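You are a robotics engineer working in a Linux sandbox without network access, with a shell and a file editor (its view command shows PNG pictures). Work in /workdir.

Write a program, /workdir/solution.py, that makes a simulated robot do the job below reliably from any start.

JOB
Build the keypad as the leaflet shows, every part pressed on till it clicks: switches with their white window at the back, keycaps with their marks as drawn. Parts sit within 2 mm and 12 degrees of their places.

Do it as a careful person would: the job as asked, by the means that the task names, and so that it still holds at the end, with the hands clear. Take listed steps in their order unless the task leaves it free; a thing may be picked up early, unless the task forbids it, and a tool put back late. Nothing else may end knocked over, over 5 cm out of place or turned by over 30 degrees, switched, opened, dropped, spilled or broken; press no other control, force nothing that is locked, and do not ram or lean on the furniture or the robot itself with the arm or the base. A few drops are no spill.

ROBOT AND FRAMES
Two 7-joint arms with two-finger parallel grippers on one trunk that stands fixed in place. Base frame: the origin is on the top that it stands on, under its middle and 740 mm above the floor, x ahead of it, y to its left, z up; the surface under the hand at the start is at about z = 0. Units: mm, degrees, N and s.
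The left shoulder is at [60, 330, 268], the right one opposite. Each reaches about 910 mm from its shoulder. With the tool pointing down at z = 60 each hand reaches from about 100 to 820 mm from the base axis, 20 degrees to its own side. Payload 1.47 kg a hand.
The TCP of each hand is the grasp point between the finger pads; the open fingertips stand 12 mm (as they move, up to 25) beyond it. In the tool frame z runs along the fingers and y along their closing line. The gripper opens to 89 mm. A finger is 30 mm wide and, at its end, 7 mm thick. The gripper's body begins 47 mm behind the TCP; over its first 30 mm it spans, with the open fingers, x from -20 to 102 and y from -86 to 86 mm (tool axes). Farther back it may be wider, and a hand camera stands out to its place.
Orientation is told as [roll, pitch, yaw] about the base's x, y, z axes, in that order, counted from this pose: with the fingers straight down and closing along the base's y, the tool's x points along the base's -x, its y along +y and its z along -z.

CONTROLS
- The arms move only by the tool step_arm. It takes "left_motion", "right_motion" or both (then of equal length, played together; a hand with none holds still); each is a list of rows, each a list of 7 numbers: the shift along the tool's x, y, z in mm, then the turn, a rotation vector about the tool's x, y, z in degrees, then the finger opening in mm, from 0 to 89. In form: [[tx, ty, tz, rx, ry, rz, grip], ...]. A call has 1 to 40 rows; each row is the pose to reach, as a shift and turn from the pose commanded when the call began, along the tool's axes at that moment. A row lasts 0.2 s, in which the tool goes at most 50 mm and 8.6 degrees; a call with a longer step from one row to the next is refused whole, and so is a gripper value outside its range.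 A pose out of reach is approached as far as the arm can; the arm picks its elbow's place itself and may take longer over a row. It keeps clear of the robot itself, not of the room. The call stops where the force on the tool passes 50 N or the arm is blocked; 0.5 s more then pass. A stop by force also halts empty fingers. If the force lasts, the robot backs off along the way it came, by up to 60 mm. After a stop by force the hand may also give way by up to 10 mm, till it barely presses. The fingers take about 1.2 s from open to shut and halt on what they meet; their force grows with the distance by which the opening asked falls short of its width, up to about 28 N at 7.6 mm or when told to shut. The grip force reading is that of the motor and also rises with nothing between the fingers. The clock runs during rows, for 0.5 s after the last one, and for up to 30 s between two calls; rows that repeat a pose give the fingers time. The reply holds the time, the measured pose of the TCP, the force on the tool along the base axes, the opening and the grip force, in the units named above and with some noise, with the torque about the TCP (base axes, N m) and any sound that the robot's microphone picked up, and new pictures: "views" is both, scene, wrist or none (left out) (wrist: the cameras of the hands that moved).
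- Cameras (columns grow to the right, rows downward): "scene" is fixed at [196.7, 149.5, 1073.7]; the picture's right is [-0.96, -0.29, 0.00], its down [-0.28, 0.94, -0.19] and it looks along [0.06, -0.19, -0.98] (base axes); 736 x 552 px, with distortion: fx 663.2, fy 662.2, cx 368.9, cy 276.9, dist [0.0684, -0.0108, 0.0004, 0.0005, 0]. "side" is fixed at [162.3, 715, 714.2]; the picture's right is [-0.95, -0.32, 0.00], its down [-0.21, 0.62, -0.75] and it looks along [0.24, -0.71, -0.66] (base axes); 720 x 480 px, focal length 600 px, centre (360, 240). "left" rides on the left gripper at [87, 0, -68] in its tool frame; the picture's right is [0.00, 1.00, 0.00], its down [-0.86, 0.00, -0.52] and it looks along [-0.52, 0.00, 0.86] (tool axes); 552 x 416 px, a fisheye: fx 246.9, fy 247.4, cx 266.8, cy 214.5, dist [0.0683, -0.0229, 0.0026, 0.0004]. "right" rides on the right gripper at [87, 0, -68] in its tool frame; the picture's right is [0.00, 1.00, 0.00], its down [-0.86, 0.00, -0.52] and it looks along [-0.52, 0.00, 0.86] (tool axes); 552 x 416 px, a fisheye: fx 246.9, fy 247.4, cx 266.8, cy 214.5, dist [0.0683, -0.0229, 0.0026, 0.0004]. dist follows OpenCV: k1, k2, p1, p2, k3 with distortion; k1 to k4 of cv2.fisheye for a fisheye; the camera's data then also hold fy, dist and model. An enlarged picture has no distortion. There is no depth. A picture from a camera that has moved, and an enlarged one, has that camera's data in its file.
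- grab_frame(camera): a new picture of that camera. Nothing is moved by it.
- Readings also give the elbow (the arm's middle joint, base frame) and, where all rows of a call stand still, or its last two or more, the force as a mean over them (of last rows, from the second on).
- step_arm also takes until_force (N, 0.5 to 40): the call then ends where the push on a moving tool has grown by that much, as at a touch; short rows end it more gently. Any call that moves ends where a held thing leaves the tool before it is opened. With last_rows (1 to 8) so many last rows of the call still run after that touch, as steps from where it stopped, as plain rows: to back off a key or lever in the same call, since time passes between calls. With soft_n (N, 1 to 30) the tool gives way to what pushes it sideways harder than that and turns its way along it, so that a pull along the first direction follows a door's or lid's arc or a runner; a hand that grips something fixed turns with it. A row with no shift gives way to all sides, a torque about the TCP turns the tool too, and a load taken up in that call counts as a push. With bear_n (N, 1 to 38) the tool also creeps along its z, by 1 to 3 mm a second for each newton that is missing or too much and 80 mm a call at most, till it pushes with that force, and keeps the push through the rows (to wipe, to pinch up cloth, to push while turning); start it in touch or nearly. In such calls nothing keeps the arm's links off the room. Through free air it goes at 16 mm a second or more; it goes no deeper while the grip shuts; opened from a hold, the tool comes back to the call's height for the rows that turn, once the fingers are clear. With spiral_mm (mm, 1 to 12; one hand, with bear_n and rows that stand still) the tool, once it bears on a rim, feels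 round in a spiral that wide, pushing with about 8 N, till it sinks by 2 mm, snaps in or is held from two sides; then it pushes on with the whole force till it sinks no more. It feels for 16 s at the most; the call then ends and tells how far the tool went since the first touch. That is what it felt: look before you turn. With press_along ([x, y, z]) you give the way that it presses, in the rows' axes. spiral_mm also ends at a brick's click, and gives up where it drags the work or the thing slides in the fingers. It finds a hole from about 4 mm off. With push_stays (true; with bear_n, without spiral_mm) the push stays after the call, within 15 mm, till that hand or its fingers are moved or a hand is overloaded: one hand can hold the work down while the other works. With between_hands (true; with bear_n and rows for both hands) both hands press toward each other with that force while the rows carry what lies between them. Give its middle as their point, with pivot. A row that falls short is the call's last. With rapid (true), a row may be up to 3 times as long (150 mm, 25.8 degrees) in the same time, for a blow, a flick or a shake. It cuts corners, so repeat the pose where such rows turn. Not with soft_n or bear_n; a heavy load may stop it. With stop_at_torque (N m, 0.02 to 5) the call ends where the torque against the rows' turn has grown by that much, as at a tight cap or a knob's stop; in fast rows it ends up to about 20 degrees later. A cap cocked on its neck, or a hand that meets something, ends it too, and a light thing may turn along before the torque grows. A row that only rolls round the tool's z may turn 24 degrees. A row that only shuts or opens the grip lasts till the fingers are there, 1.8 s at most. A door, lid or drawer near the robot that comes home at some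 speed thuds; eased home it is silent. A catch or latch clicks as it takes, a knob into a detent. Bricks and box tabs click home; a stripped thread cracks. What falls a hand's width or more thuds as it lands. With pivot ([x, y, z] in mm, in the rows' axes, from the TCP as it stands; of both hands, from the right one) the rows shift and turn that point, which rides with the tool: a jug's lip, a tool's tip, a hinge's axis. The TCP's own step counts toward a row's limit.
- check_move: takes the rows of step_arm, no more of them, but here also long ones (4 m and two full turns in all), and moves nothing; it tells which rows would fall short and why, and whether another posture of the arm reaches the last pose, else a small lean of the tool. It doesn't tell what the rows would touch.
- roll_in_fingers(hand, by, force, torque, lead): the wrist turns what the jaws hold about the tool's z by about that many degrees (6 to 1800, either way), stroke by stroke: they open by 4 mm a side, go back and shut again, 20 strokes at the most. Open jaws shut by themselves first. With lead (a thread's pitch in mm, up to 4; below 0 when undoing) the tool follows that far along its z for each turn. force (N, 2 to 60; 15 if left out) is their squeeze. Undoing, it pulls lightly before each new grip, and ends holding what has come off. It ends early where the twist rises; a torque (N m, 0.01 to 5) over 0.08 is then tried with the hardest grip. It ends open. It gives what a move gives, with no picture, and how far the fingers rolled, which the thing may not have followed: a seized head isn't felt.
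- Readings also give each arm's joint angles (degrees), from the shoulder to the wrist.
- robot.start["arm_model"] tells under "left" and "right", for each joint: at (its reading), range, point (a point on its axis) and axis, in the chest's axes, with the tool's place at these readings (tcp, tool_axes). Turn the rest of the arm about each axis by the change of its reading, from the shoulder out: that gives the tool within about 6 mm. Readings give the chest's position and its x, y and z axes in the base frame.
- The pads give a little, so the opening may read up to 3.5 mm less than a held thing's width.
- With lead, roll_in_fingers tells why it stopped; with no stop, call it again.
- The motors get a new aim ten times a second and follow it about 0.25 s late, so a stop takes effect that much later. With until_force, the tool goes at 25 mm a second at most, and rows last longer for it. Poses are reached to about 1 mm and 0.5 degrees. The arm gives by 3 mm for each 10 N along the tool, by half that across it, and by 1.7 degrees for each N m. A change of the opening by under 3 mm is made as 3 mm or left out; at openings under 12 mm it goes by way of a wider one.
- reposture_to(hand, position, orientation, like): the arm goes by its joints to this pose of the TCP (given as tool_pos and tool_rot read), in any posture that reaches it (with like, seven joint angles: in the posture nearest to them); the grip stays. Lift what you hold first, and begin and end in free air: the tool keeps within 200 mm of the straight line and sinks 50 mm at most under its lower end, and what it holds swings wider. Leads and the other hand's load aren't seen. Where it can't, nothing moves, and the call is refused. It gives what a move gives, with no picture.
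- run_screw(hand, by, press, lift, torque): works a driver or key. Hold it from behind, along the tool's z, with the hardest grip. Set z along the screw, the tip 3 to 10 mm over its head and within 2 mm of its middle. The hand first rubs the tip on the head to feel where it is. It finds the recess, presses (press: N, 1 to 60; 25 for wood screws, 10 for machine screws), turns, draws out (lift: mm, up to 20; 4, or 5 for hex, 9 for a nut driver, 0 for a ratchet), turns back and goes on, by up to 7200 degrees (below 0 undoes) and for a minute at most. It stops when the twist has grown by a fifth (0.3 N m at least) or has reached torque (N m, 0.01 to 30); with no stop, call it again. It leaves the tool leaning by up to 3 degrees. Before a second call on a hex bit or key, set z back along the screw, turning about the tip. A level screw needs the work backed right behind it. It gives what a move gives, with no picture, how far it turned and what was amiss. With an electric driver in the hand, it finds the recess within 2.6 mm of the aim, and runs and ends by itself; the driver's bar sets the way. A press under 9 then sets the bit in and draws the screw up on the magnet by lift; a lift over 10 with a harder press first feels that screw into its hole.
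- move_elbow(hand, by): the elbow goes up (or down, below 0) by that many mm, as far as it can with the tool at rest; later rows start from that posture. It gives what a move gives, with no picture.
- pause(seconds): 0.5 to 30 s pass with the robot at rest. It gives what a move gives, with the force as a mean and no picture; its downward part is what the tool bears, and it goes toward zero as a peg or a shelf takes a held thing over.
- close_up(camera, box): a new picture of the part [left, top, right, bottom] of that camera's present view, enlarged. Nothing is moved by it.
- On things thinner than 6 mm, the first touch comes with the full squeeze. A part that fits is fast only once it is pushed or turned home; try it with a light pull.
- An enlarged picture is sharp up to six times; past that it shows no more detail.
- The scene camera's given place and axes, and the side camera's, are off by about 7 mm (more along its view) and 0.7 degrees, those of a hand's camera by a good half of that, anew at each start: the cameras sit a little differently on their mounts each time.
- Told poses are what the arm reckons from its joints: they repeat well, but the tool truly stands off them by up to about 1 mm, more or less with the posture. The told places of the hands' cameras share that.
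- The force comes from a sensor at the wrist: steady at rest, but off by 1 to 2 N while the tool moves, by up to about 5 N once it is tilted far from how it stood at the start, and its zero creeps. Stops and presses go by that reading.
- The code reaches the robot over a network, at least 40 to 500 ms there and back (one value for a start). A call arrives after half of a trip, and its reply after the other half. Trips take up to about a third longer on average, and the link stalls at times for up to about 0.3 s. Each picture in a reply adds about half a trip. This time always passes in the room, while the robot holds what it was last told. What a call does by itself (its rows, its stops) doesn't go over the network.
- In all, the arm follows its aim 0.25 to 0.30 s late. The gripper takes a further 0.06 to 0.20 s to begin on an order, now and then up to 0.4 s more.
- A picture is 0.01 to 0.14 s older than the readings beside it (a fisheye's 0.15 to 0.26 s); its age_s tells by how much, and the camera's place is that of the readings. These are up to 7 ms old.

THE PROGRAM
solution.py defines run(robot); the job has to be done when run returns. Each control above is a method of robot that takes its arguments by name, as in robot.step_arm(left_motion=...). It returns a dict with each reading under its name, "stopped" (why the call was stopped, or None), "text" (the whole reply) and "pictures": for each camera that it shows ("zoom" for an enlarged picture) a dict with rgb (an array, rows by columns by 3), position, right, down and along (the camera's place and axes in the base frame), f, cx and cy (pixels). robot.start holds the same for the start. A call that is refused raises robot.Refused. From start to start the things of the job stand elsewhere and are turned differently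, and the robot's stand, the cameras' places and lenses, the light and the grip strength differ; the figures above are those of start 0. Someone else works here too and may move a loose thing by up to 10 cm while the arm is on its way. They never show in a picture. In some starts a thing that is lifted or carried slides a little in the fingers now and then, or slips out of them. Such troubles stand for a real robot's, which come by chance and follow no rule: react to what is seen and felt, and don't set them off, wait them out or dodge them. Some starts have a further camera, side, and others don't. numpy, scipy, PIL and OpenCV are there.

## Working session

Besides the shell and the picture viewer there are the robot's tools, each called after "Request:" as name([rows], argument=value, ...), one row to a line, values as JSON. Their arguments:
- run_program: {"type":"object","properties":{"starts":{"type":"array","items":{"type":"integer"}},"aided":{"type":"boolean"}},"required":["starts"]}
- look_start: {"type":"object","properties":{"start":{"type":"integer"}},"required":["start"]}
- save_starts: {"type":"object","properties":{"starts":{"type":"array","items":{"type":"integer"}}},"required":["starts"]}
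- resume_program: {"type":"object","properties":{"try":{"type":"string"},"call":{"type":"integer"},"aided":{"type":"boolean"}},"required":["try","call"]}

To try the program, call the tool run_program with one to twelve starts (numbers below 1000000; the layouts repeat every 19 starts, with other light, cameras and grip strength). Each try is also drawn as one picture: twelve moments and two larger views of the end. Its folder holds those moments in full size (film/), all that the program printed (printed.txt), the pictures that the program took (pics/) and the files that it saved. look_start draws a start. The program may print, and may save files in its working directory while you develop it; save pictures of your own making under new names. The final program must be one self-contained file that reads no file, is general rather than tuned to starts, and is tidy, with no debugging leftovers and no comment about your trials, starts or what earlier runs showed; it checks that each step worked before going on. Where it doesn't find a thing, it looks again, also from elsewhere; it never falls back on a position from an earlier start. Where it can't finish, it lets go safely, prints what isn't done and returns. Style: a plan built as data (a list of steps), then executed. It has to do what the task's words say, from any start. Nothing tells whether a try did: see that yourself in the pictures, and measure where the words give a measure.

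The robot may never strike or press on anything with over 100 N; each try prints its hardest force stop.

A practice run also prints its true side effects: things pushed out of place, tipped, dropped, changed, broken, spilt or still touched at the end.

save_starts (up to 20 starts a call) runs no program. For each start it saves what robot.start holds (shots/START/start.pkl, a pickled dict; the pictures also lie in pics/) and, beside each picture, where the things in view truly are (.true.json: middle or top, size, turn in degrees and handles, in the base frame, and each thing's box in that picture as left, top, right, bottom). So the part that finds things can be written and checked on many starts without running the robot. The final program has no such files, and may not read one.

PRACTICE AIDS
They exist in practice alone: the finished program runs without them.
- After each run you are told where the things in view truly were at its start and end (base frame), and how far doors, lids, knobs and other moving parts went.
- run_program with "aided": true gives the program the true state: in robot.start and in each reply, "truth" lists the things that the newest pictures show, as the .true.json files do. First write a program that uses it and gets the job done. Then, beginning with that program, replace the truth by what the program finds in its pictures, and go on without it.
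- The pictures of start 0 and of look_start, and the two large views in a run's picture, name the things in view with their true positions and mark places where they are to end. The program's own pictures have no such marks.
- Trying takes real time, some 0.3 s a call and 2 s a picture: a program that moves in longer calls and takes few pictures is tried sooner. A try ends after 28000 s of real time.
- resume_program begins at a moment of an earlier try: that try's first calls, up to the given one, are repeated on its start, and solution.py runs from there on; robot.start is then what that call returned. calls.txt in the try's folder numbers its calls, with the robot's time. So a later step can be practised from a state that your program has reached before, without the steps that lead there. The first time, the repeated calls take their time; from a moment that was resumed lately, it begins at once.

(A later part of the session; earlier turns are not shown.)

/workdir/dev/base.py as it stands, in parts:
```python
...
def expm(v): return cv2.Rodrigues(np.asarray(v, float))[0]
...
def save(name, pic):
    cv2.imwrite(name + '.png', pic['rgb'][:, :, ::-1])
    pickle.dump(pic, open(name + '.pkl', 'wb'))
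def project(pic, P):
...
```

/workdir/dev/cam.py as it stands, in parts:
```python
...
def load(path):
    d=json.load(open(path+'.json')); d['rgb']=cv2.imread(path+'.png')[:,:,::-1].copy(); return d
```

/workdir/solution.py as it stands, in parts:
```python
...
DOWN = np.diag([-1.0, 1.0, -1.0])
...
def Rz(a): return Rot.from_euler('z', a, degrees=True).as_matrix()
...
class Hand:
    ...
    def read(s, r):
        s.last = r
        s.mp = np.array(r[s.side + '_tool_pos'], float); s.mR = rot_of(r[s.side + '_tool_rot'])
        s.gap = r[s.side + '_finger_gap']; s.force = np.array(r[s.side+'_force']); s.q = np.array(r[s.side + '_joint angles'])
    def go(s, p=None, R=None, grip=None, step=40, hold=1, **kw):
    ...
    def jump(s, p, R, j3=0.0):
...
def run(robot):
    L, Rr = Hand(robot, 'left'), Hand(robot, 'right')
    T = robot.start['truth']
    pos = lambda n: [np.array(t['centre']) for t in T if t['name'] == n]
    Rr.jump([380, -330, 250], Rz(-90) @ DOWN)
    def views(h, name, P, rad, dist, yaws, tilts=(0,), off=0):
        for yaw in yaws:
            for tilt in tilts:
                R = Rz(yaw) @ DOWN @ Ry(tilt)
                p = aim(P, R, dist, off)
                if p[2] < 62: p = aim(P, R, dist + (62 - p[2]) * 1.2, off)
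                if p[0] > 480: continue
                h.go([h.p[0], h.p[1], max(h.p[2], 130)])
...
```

Request:
run_program(starts=[36], aided=true)

```text
start 36: the program crashed; ended at 39 s after 31 calls; force stops 0; side effects: none; picture: runs/006_start36/film.png
truly, at the start (base frame, mm): keypad case middle [358.0, -40.0, 26.0], turned -90.0 degrees; key switch middle [282.0, 214.0, 19.0], turned 0.0 degrees; key switch middle [221.0, 148.0, 17.0], turned -112.0 degrees; key switch middle [273.0, 78.0, 17.0], turned -95.0 degrees; key switch middle [385.0, 222.0, 17.0], turned 152.0 degrees; key switch middle [352.0, 165.0, 19.0], turned 0.0 degrees; key switch middle [407.0, 64.0, 17.0], turned 128.0 degrees; red keycap middle [343.0, -215.0, 13.0], turned -165.0 degrees; white keycap middle [260.0, -134.0, 13.0], turned 95.0 degrees; blue keycap middle [425.0, -276.0, 13.0], turned -47.0 degrees; yellow keycap middle [292.0, -326.0, 13.0], turned 143.0 degrees; grey keycap middle [359.0, -146.0, 13.0], turned 26.0 degrees; green keycap middle [253.0, -252.0, 13.0], turned -1.0 degrees; knurled knob middle [474.0, -157.0, 16.0], turned -9.0 degrees; knurled knob middle [430.0, -357.0, 16.0], turned 19.0 degrees; controller module middle [387.0, 268.0, 14.0], turned 46.0 degrees
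truly, at the end (base frame, mm): keypad case middle [358.0, -40.0, 26.0], turned -90.0 degrees; key switch middle [282.0, 214.0, 19.0], turned 0.0 degrees; key switch middle [221.0, 148.0, 17.0], turned -112.0 degrees; key switch middle [273.0, 78.0, 17.0], turned -95.0 degrees; key switch middle [385.0, 222.0, 17.0], turned 152.0 degrees; key switch middle [352.0, 165.0, 19.0], turned 0.0 degrees; key switch middle [407.0, 64.0, 17.0], turned 128.0 degrees; red keycap middle [343.0, -215.0, 13.0], turned -165.0 degrees; white keycap middle [260.0, -134.0, 13.0], turned 95.0 degrees; blue keycap middle [425.0, -276.0, 13.0], turned -47.0 degrees; yellow keycap middle [292.0, -326.0, 13.0], turned 143.0 degrees; grey keycap middle [359.0, -146.0, 13.0], turned 26.0 degrees; green keycap middle [253.0, -252.0, 13.0], turned -1.0 degrees; knurled knob middle [474.0, -157.0, 16.0], turned -9.0 degrees; knurled knob middle [430.0, -357.0, 16.0], turned 19.0 degrees; controller module middle [387.0, 268.0, 14.0], turned 46.0 degrees
Traceback (most recent call last):
  File "solution.py", line 116, in run
    views(L, 'case', c, 105, 220, (0, 90, 180, -90), (0, 30))
    ~~~~~^^^^^^^^^^^^^^^^^^^^^^^^^^^^^^^^^^^^^^^^^^^^^^^^^^^^
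  File "solution.py", line 113, in views
    h.jump([p[0], p[1], max(p[2], 130)], R); h.go(p, hold=2)
    ~~~~~~^^^^^^^^^^^^^^^^^^^^^^^^^^^^^^^^^
  File "solution.py", line 64, in jump
    r = s.robot.reposture_to(hand=s.side, position=p.tolist(), orientation=rpy_of(R), like=q.tolist())
Refused: it found no way there; nothing moved
```

```bash
cd /workdir; python3 - <<'EOF'
s=open('solution.py').read()
s=s.replace("""                h.jump([p[0], p[1], max(p[2], 130)], R); h.go(p, hold=2)
""","""                try: h.jump([p[0], p[1], max(p[2], 130)], R)
                except robot.Refused as e:
                    print(name, yaw, tilt, p.round(), e); continue
                h.go(p, hold=2)
""").replace("Rr.jump([380, -330, 250], Rz(-90) @ DOWN)","Rr.jump([330, -430, 250], Rz(-90) @ DOWN)")
open('solution.py','w').write(s)
EOF
```

```text
(no output)
```

Request:
run_program(starts=[36], aided=true)

```text
start 36: the program ran to its end; ended at 503 s after 328 calls; force stops 0; side effects: none; picture: runs/007_start36/film.png
truly, at the start (base frame, mm): keypad case middle [358.0, -40.0, 26.0], turned -90.0 degrees; key switch middle [282.0, 214.0, 19.0], turned 0.0 degrees; key switch middle [221.0, 148.0, 17.0], turned -112.0 degrees; key switch middle [273.0, 78.0, 17.0], turned -95.0 degrees; key switch middle [385.0, 222.0, 17.0], turned 152.0 degrees; key switch middle [352.0, 165.0, 19.0], turned 0.0 degrees; key switch middle [407.0, 64.0, 17.0], turned 128.0 degrees; red keycap middle [343.0, -215.0, 13.0], turned -165.0 degrees; white keycap middle [260.0, -134.0, 13.0], turned 95.0 degrees; blue keycap middle [425.0, -276.0, 13.0], turned -47.0 degrees; yellow keycap middle [292.0, -326.0, 13.0], turned 143.0 degrees; grey keycap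 middle [359.0, -146.0, 13.0], turned 26.0 degrees; green keycap middle [253.0, -252.0, 13.0], turned -1.0 degrees; knurled knob middle [474.0, -157.0, 16.0], turned -9.0 degrees; knurled knob middle [430.0, -357.0, 16.0], turned 19.0 degrees; controller module middle [387.0, 268.0, 14.0], turned 46.0 degrees
truly, at the end (base frame, mm): keypad case middle [358.0, -40.0, 26.0], turned -90.0 degrees; key switch middle [282.0, 214.0, 19.0], turned 0.0 degrees; key switch middle [221.0, 148.0, 17.0], turned -112.0 degrees; key switch middle [273.0, 78.0, 17.0], turned -95.0 degrees; key switch middle [385.0, 222.0, 17.0], turned 152.0 degrees; key switch middle [352.0, 165.0, 19.0], turned 0.0 degrees; key switch middle [407.0, 64.0, 17.0], turned 128.0 degrees; red keycap middle [403.0, -228.0, 13.0], turned -162.0 degrees; white keycap middle [260.0, -134.0, 13.0], turned 95.0 degrees; blue keycap middle [425.0, -276.0, 13.0], turned -47.0 degrees; yellow keycap middle [292.0, -326.0, 13.0], turned 143.0 degrees; grey keycap middle [359.0, -146.0, 13.0], turned 26.0 degrees; green keycap middle [253.0, -252.0, 13.0], turned -1.0 degrees; knurled knob middle [474.0, -157.0, 16.0], turned -9.0 degrees; knurled knob middle [430.0, -357.0, 16.0], turned 19.0 degrees; controller module middle [387.0, 268.0, 14.0], turned 46.0 degrees
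sw -90 -25 [221. 143.  61.] it found no way there; nothing moved
```

```bash
cd /workdir; cat > dev/mont.py <<'EOF'
import sys, glob, cv2, numpy as np, os
def mont(files, cols=4, size=460, gain=True, out='/workdir/dev/v.png', labels=None):
    ims=[]
    for k,f in enumerate(files):
        im=cv2.imread(f) if isinstance(f,str) else f
        if gain:
            s=np.percentile(im,99); im=(255*np.clip(im/s,0,1)**0.75).astype(np.uint8)
        sc=size/max(im.shape[:2]); im=cv2.resize(im,None,fx=sc,fy=sc,interpolation=cv2.INTER_AREA if sc<1 else cv2.INTER_CUBIC)
        c=np.zeros((size,size,3),np.uint8); c[:im.shape[0],:im.shape[1]]=im[:size,:size]
        lab=labels[k] if labels else (os.path.basename(f)[:-4] if isinstance(f,str) else '')
        cv2.putText(c,lab,(3,14),0,0.5,(0,255,255)); ims.append(c)
    while len(ims)%cols: ims.append(ims[0]*0)
    cv2.imwrite(out,np.vstack([np.hstack(ims[i:i+cols]) for i in range(0,len(ims),cols)]))
if __name__=='__main__':
    mont(sys.argv[3:],int(sys.argv[1]),int(sys.argv[2]))
EOF
cd runs/007_start36; python3 ../../dev/mont.py 3 552 sw_0_0_0.png sw_90_0_0.png sw_180_0_0.png sw_0_-25_0.png sw_90_-25_0.png sw_0_0_31.png; cp ../../dev/v.png ../../dev/v1.png;  python3 ../../dev/mont.py 3 552 case_0_30_0.png holes_0_0_0.png disp_0_0_0.png ctl_0_0_0.png shaft_0_0_0.png shaft_90_0_31.png
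```

```text
(no output)
```

View /workdir/dev/v1.png

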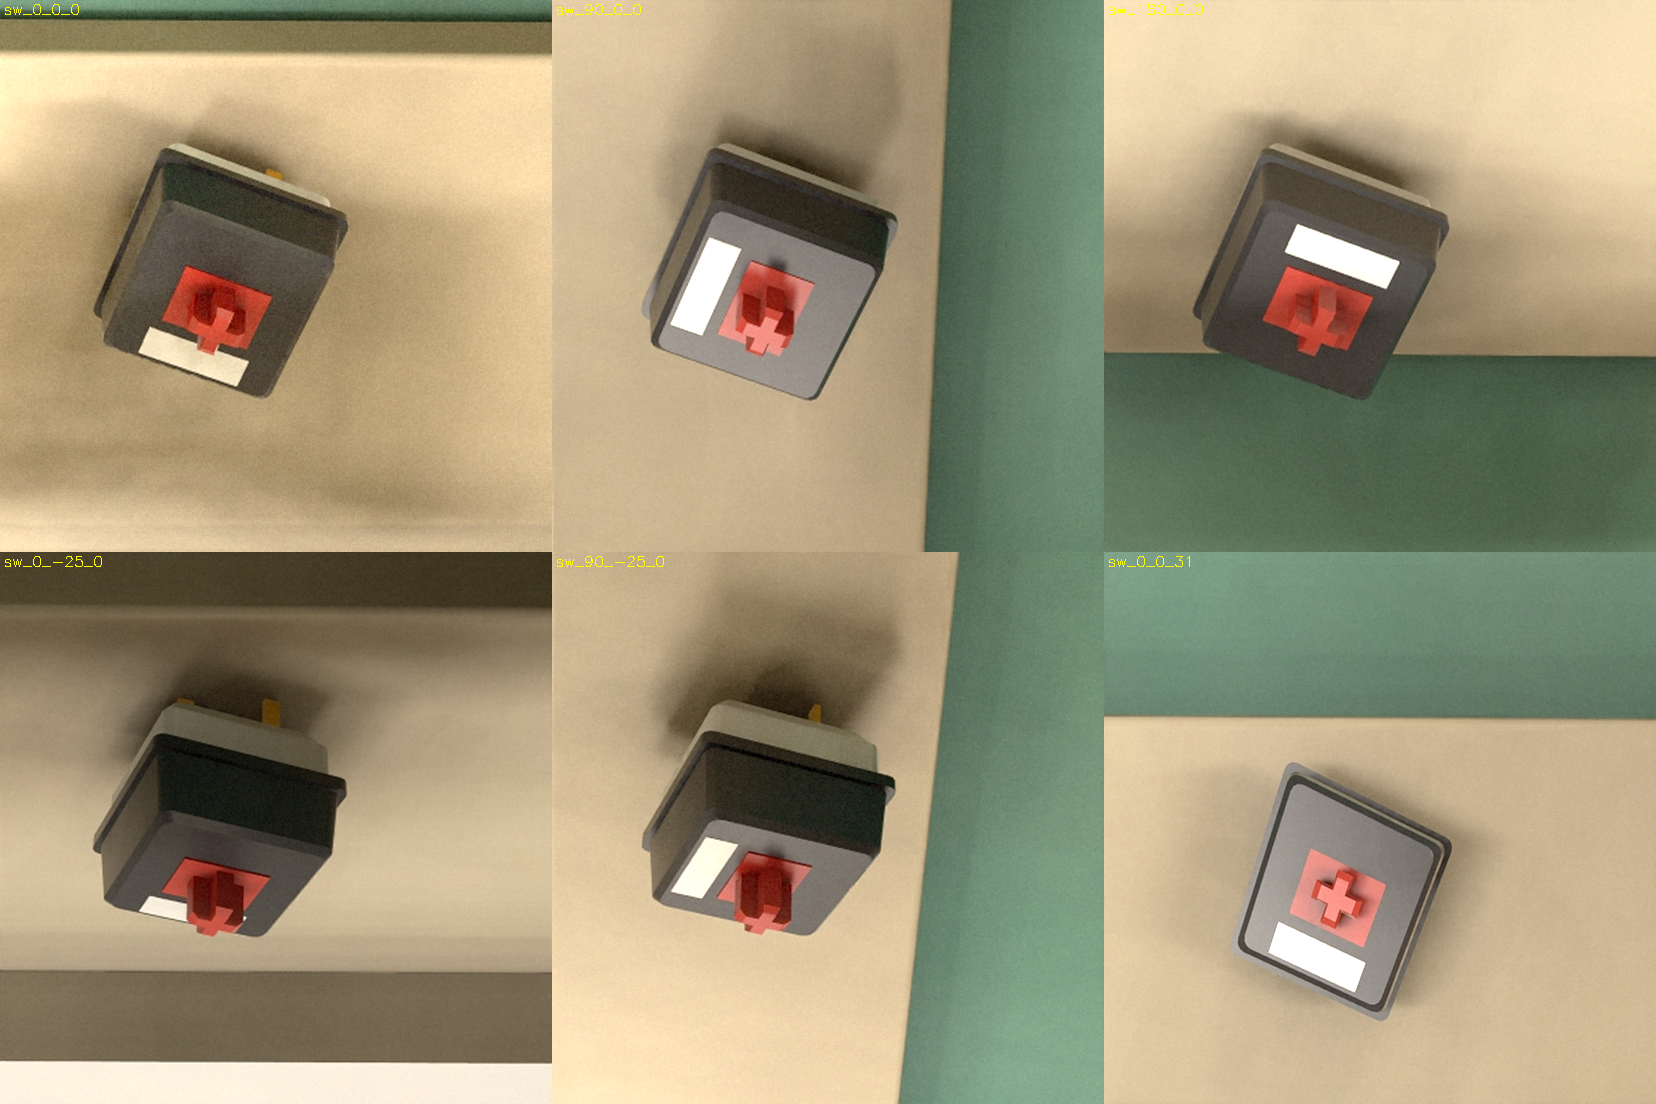

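View /workdir/dev/v.png

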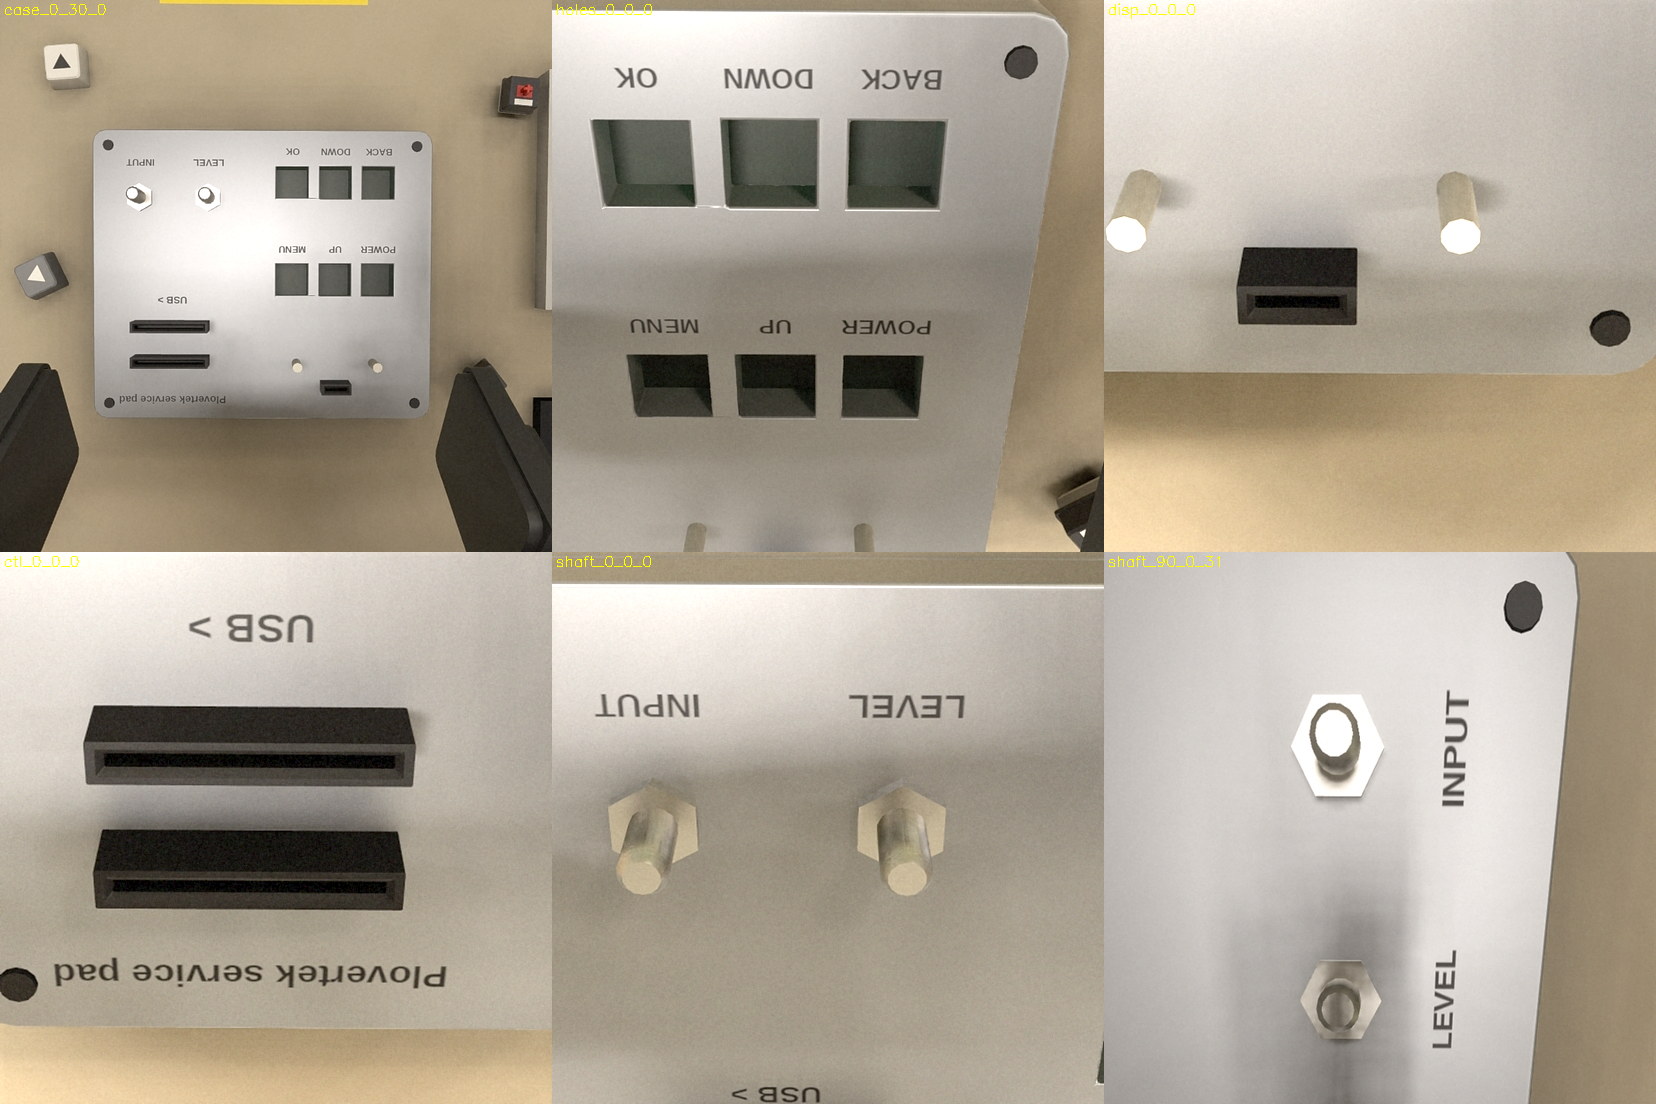

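```bash
cd /workdir/runs/007_start36; python3 ../../dev/mont.py 4 440 ctrl_0_0_0.png ctrl_90_0_0.png ctrl_180_-25_0.png ctrl_-90_-25_0.png ctrl_90_0_31.png oled_0_0_0.png oled_90_0_0.png oled_-90_0_0.png oled_0_-25_0.png oled_90_-25_0.png oled_-90_-25_0.png oled_45_-25_0.png; cp ../../dev/v.png ../../dev/v1.png;  python3 ../../dev/mont.py 5 350 white_90_0_31.png blue_90_0_31.png yellow_90_0_31.png grey_90_0_31.png green_90_0_31.png white_90_0_0.png yellow_-90_0_0.png grey_90_0_0.png knob_90_0_0.png knob_90_-25_0.png hold_0_0_0.png foam_90_0_0.png fing_89.png fing_20.png fing_0.png
```

```text
[ WARN:0@0.095] global loadsave.cpp:275 findDecoder imread_('oled_0_0_0.png'): can't open/read file: check file path/integrity
Traceback (most recent call last):
  File "/workdir/runs/007_start36/../../dev/mont.py", line 15, in <module>
    mont(sys.argv[3:],int(sys.argv[1]),int(sys.argv[2]))
    ~~~~^^^^^^^^^^^^^^^^^^^^^^^^^^^^^^^^^^^^^^^^^^^^^^^^
  File "/workdir/runs/007_start36/../../dev/mont.py", line 7, in mont
    s=np.percentile(im,99); im=(255*np.clip(im/s,0,1)**0.75).astype(np.uint8)
TypeError: unsupported operand type(s) for -: 'NoneType' and 'NoneType'
```

View /workdir/dev/v1.png

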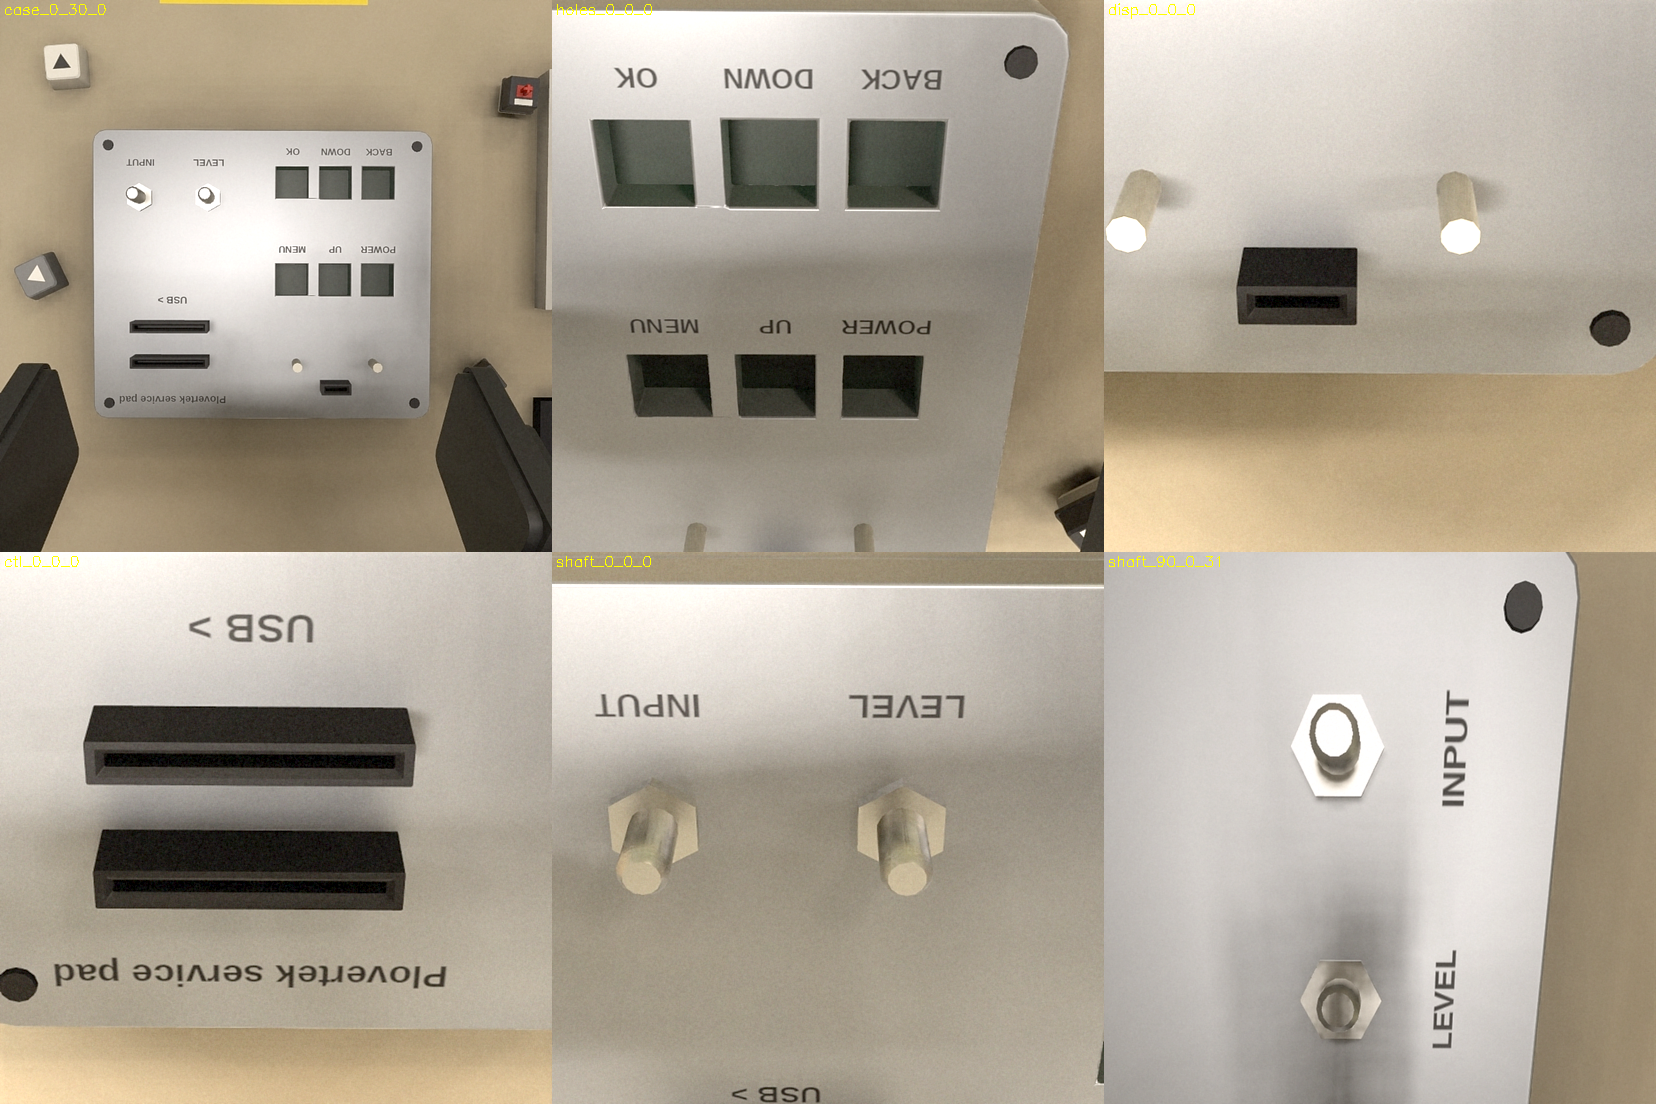

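View /workdir/dev/v.png

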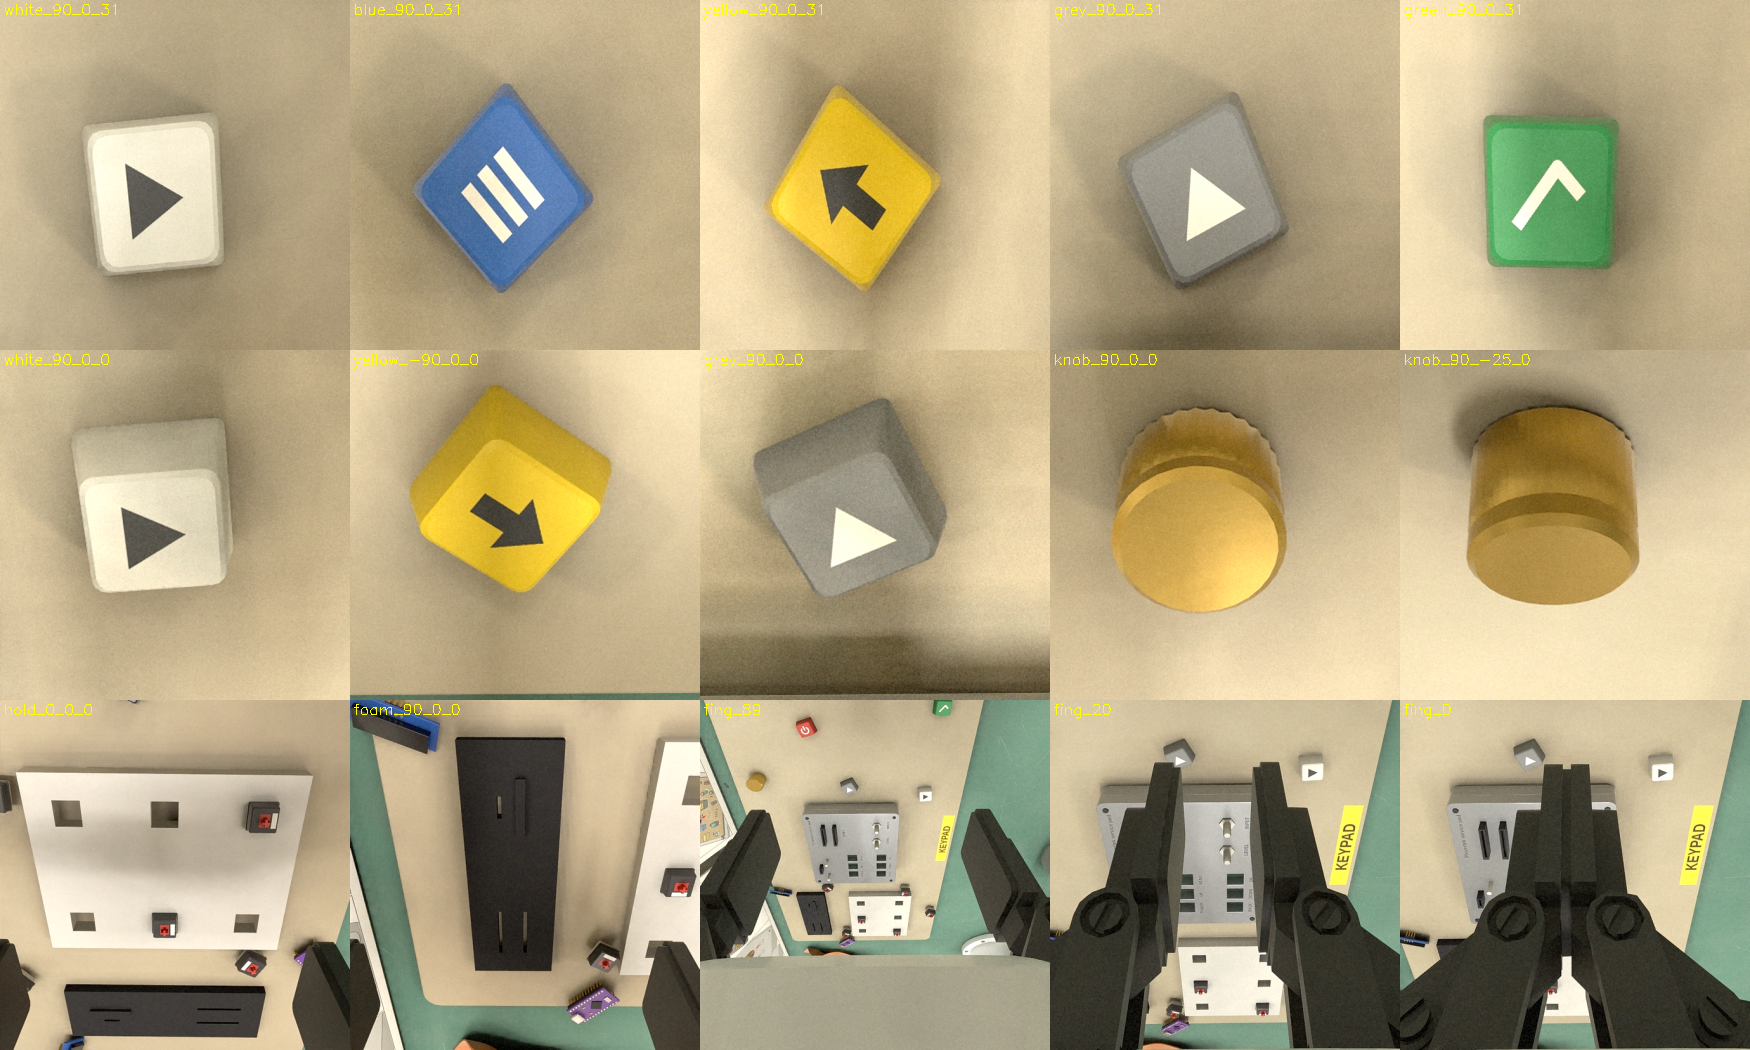

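```bash
cd /workdir/runs/007_start36; ls oled*.png; python3 ../../dev/mont.py 4 440 ctrl_0_0_0.png ctrl_90_0_0.png ctrl_180_-25_0.png ctrl_-90_-25_0.png ctrl_90_0_31.png $(ls oled*.png | head -7)
```

```text
ls: cannot access 'oled*.png': No such file or directory
ls: cannot access 'oled*.png': No such file or directory
```

View /workdir/dev/v.png

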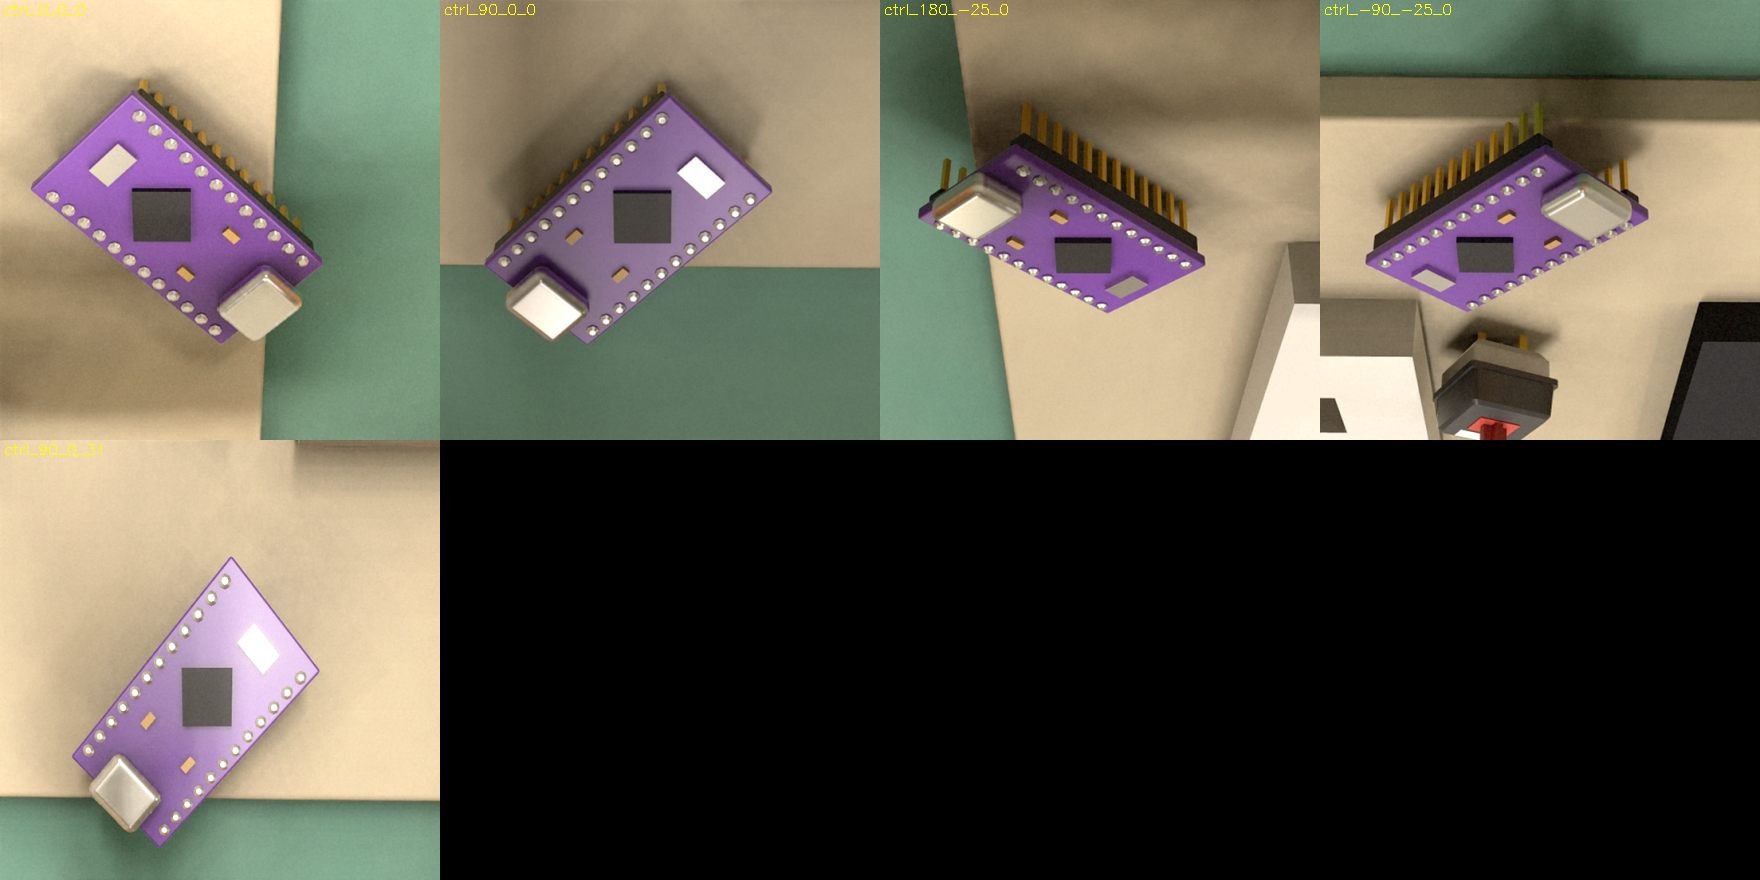

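```bash
cd /workdir/dev
cat > ba0.py <<'EOF'
from base import *
import glob
from scipy.optimize import least_squares
fs=sorted(glob.glob('../runs/007_start36/case_*.pkl')+sum([glob.glob(f'../runs/007_start36/{n}_*.pkl') for n in ('holes','disp','ctl','shaft')],[]))
pics=[pickle.load(open(f,'rb')) for f in fs]
def corr(p,x):
    q=dict(p); E=p['tR']@expm(np.radians(x[3:6]))@p['tR'].T
    for k in ('right','down','along'): q[k]=E@p[k]
    q['position']=p['position']+p['tR']@x[:3]; return q
def ortho(p,z,res=0.2):
    xs=np.arange(-80,80,res)[::-1]+358; ys=np.arange(-90,90,res)[::-1]-40
    X,Y=np.meshgrid(xs,ys,indexing='ij'); uv=project(p,np.stack([X,Y,X*0+z],-1)).astype(np.float32)
    return cv2.remap(p['rgb'],uv[...,0],uv[...,1],cv2.INTER_CUBIC),uv
def ray(p,uv):
    M=np.array([p['right'],p['down'],p['along']]); return np.c_[(uv[:,0]-p['cx'])/p['f'],(uv[:,1]-p['cy'])/p['f'],np.ones(len(uv))]@M
def hit(p,uv,z):
    d=ray(p,uv); return p['position']+d*((z-p['position'][2])/d[:,2])[:,None]
sift=cv2.SIFT_create(contrastThreshold=0.03); F=[]
for p in pics:
    o,uv=ortho(p,26); g=cv2.cvtColor(o,cv2.COLOR_RGB2GRAY); g=np.clip(g*(230/np.percentile(g,99)),0,255).astype(np.uint8)
    k,d=sift.detectAndCompute(g,None); pt=np.array([a.pt for a in k]).astype(np.float32)
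    F.append((pt,d,np.c_[cv2.remap(uv[...,0],pt[:,:1],pt[:,1:],1),cv2.remap(uv[...,1],pt[:,:1],pt[:,1:],1)]))
M=[]
for i in range(len(pics)):
    for j in range(i):
        m=[a for a,b in cv2.BFMatcher().knnMatch(F[i][1],F[j][1],k=2) if a.distance<0.7*b.distance]
        a=np.array([x.queryIdx for x in m],int); b=np.array([x.trainIdx for x in m],int)
        if len(a)<8: continue
        H,inl=cv2.estimateAffine2D(F[i][0][a],F[j][0][b],ransacReprojThreshold=2)
        if H is None or inl.sum()<10 or abs(H[0,1])>.05: continue
        inl=inl.ravel()>0; M.append((i,j,F[i][2][a[inl]],F[j][2][b[inl]]))
print(len(M))
def res(x):
    P=[corr(p,x) for p in pics]
    return np.concatenate([(hit(P[i],a,x[6])-hit(P[j],b,x[6]))[:,:2].ravel() for i,j,a,b in M])
r=least_squares(res,[0,0,0,0,0,0,26.],loss='soft_l1',f_scale=0.3); print(r.x.round(3),np.sqrt(np.mean(r.fun**2)),np.median(abs(r.fun)))
P=[corr(p,r.x) for p in pics]
for k,f in enumerate(fs):
    e=[(hit(P[i],a,r.x[6])-hit(P[j],b,r.x[6]))*(1 if i==k else -1) for i,j,a,b in M if k in (i,j)]
    if e: print(f.split('/')[-1],np.median(np.vstack(e),0).round(2), end=' | ')
np.save('he_left36.npy',r.x)
o,_=ortho(P[fs.index('../runs/007_start36/case_0_30_0.pkl')],r.x[6],0.125); o=np.clip(o*(240/np.percentile(o,99)),0,255).astype(np.uint8)
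for t in range(-80,81,10):
    u=int((t+90)*8); v=int((80-t)*8); cv2.line(o,(u,0),(u,1280),(255,0,0) if t else (0,0,255)); cv2.line(o,(0,v),(1440,v),(255,0,0) if t else (0,0,255))
    cv2.putText(o,str(t),(u+2,15),0,.5,(0,0,255)); cv2.putText(o,str(t),(2,v-2),0,.5,(0,0,255))
cv2.imwrite('v.png',o[:,:,::-1])
EOF
python3 ba0.py
```

```text
175
[ 1.841  2.741 -5.361  0.049 -0.226 -0.691 29.737] 0.19722895513321054 0.13781635211433496
case_-90_0_0.pkl [-0.14 -0.12  0.  ] | case_-90_30_0.pkl [ 0.01 -0.09  0.  ] | case_0_0_0.pkl [ 0.07 -0.07  0.  ] | case_0_30_0.pkl [0.07 0.21 0.  ] | case_180_0_0.pkl [0.14 0.29 0.  ] | case_180_30_0.pkl [-0.03  0.16  0.  ] | case_90_0_0.pkl [-0.21 -0.17  0.  ] | case_90_30_0.pkl [-0.06 -0.21  0.  ] | ctl_-90_0_0.pkl [0.27 0.01 0.  ] | ctl_0_0_0.pkl [-0.06  0.18  0.  ] | ctl_0_0_31.pkl [0.04 0.02 0.  ] | ctl_180_0_0.pkl [-0.01  0.09  0.  ] | ctl_90_0_0.pkl [ 0.19 -0.23  0.  ] | ctl_90_0_31.pkl [-0.1  -0.06  0.  ] | holes_-90_0_0.pkl [0.05 0.04 0.  ] | holes_0_0_0.pkl [ 0.05 -0.12  0.  ] | holes_0_0_31.pkl [ 0.06 -0.02  0.  ] | holes_180_0_0.pkl [-0.1   0.12  0.  ] | holes_90_0_0.pkl [-0.08  0.03  0.  ] | holes_90_0_31.pkl [0.13 0.01 0.  ] | shaft_-90_0_0.pkl [-0.05 -0.    0.  ] | shaft_0_0_0.pkl [ 0.34 -0.2   0.  ] | shaft_0_0_31.pkl [0.09 0.18 0.  ] | shaft_180_0_0.pkl [-0.19  0.08  0.  ] | shaft_90_0_0.pkl [-0.18  0.08  0.  ] | shaft_90_0_31.pkl [ 0.02 -0.03  0.  ] | 
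```

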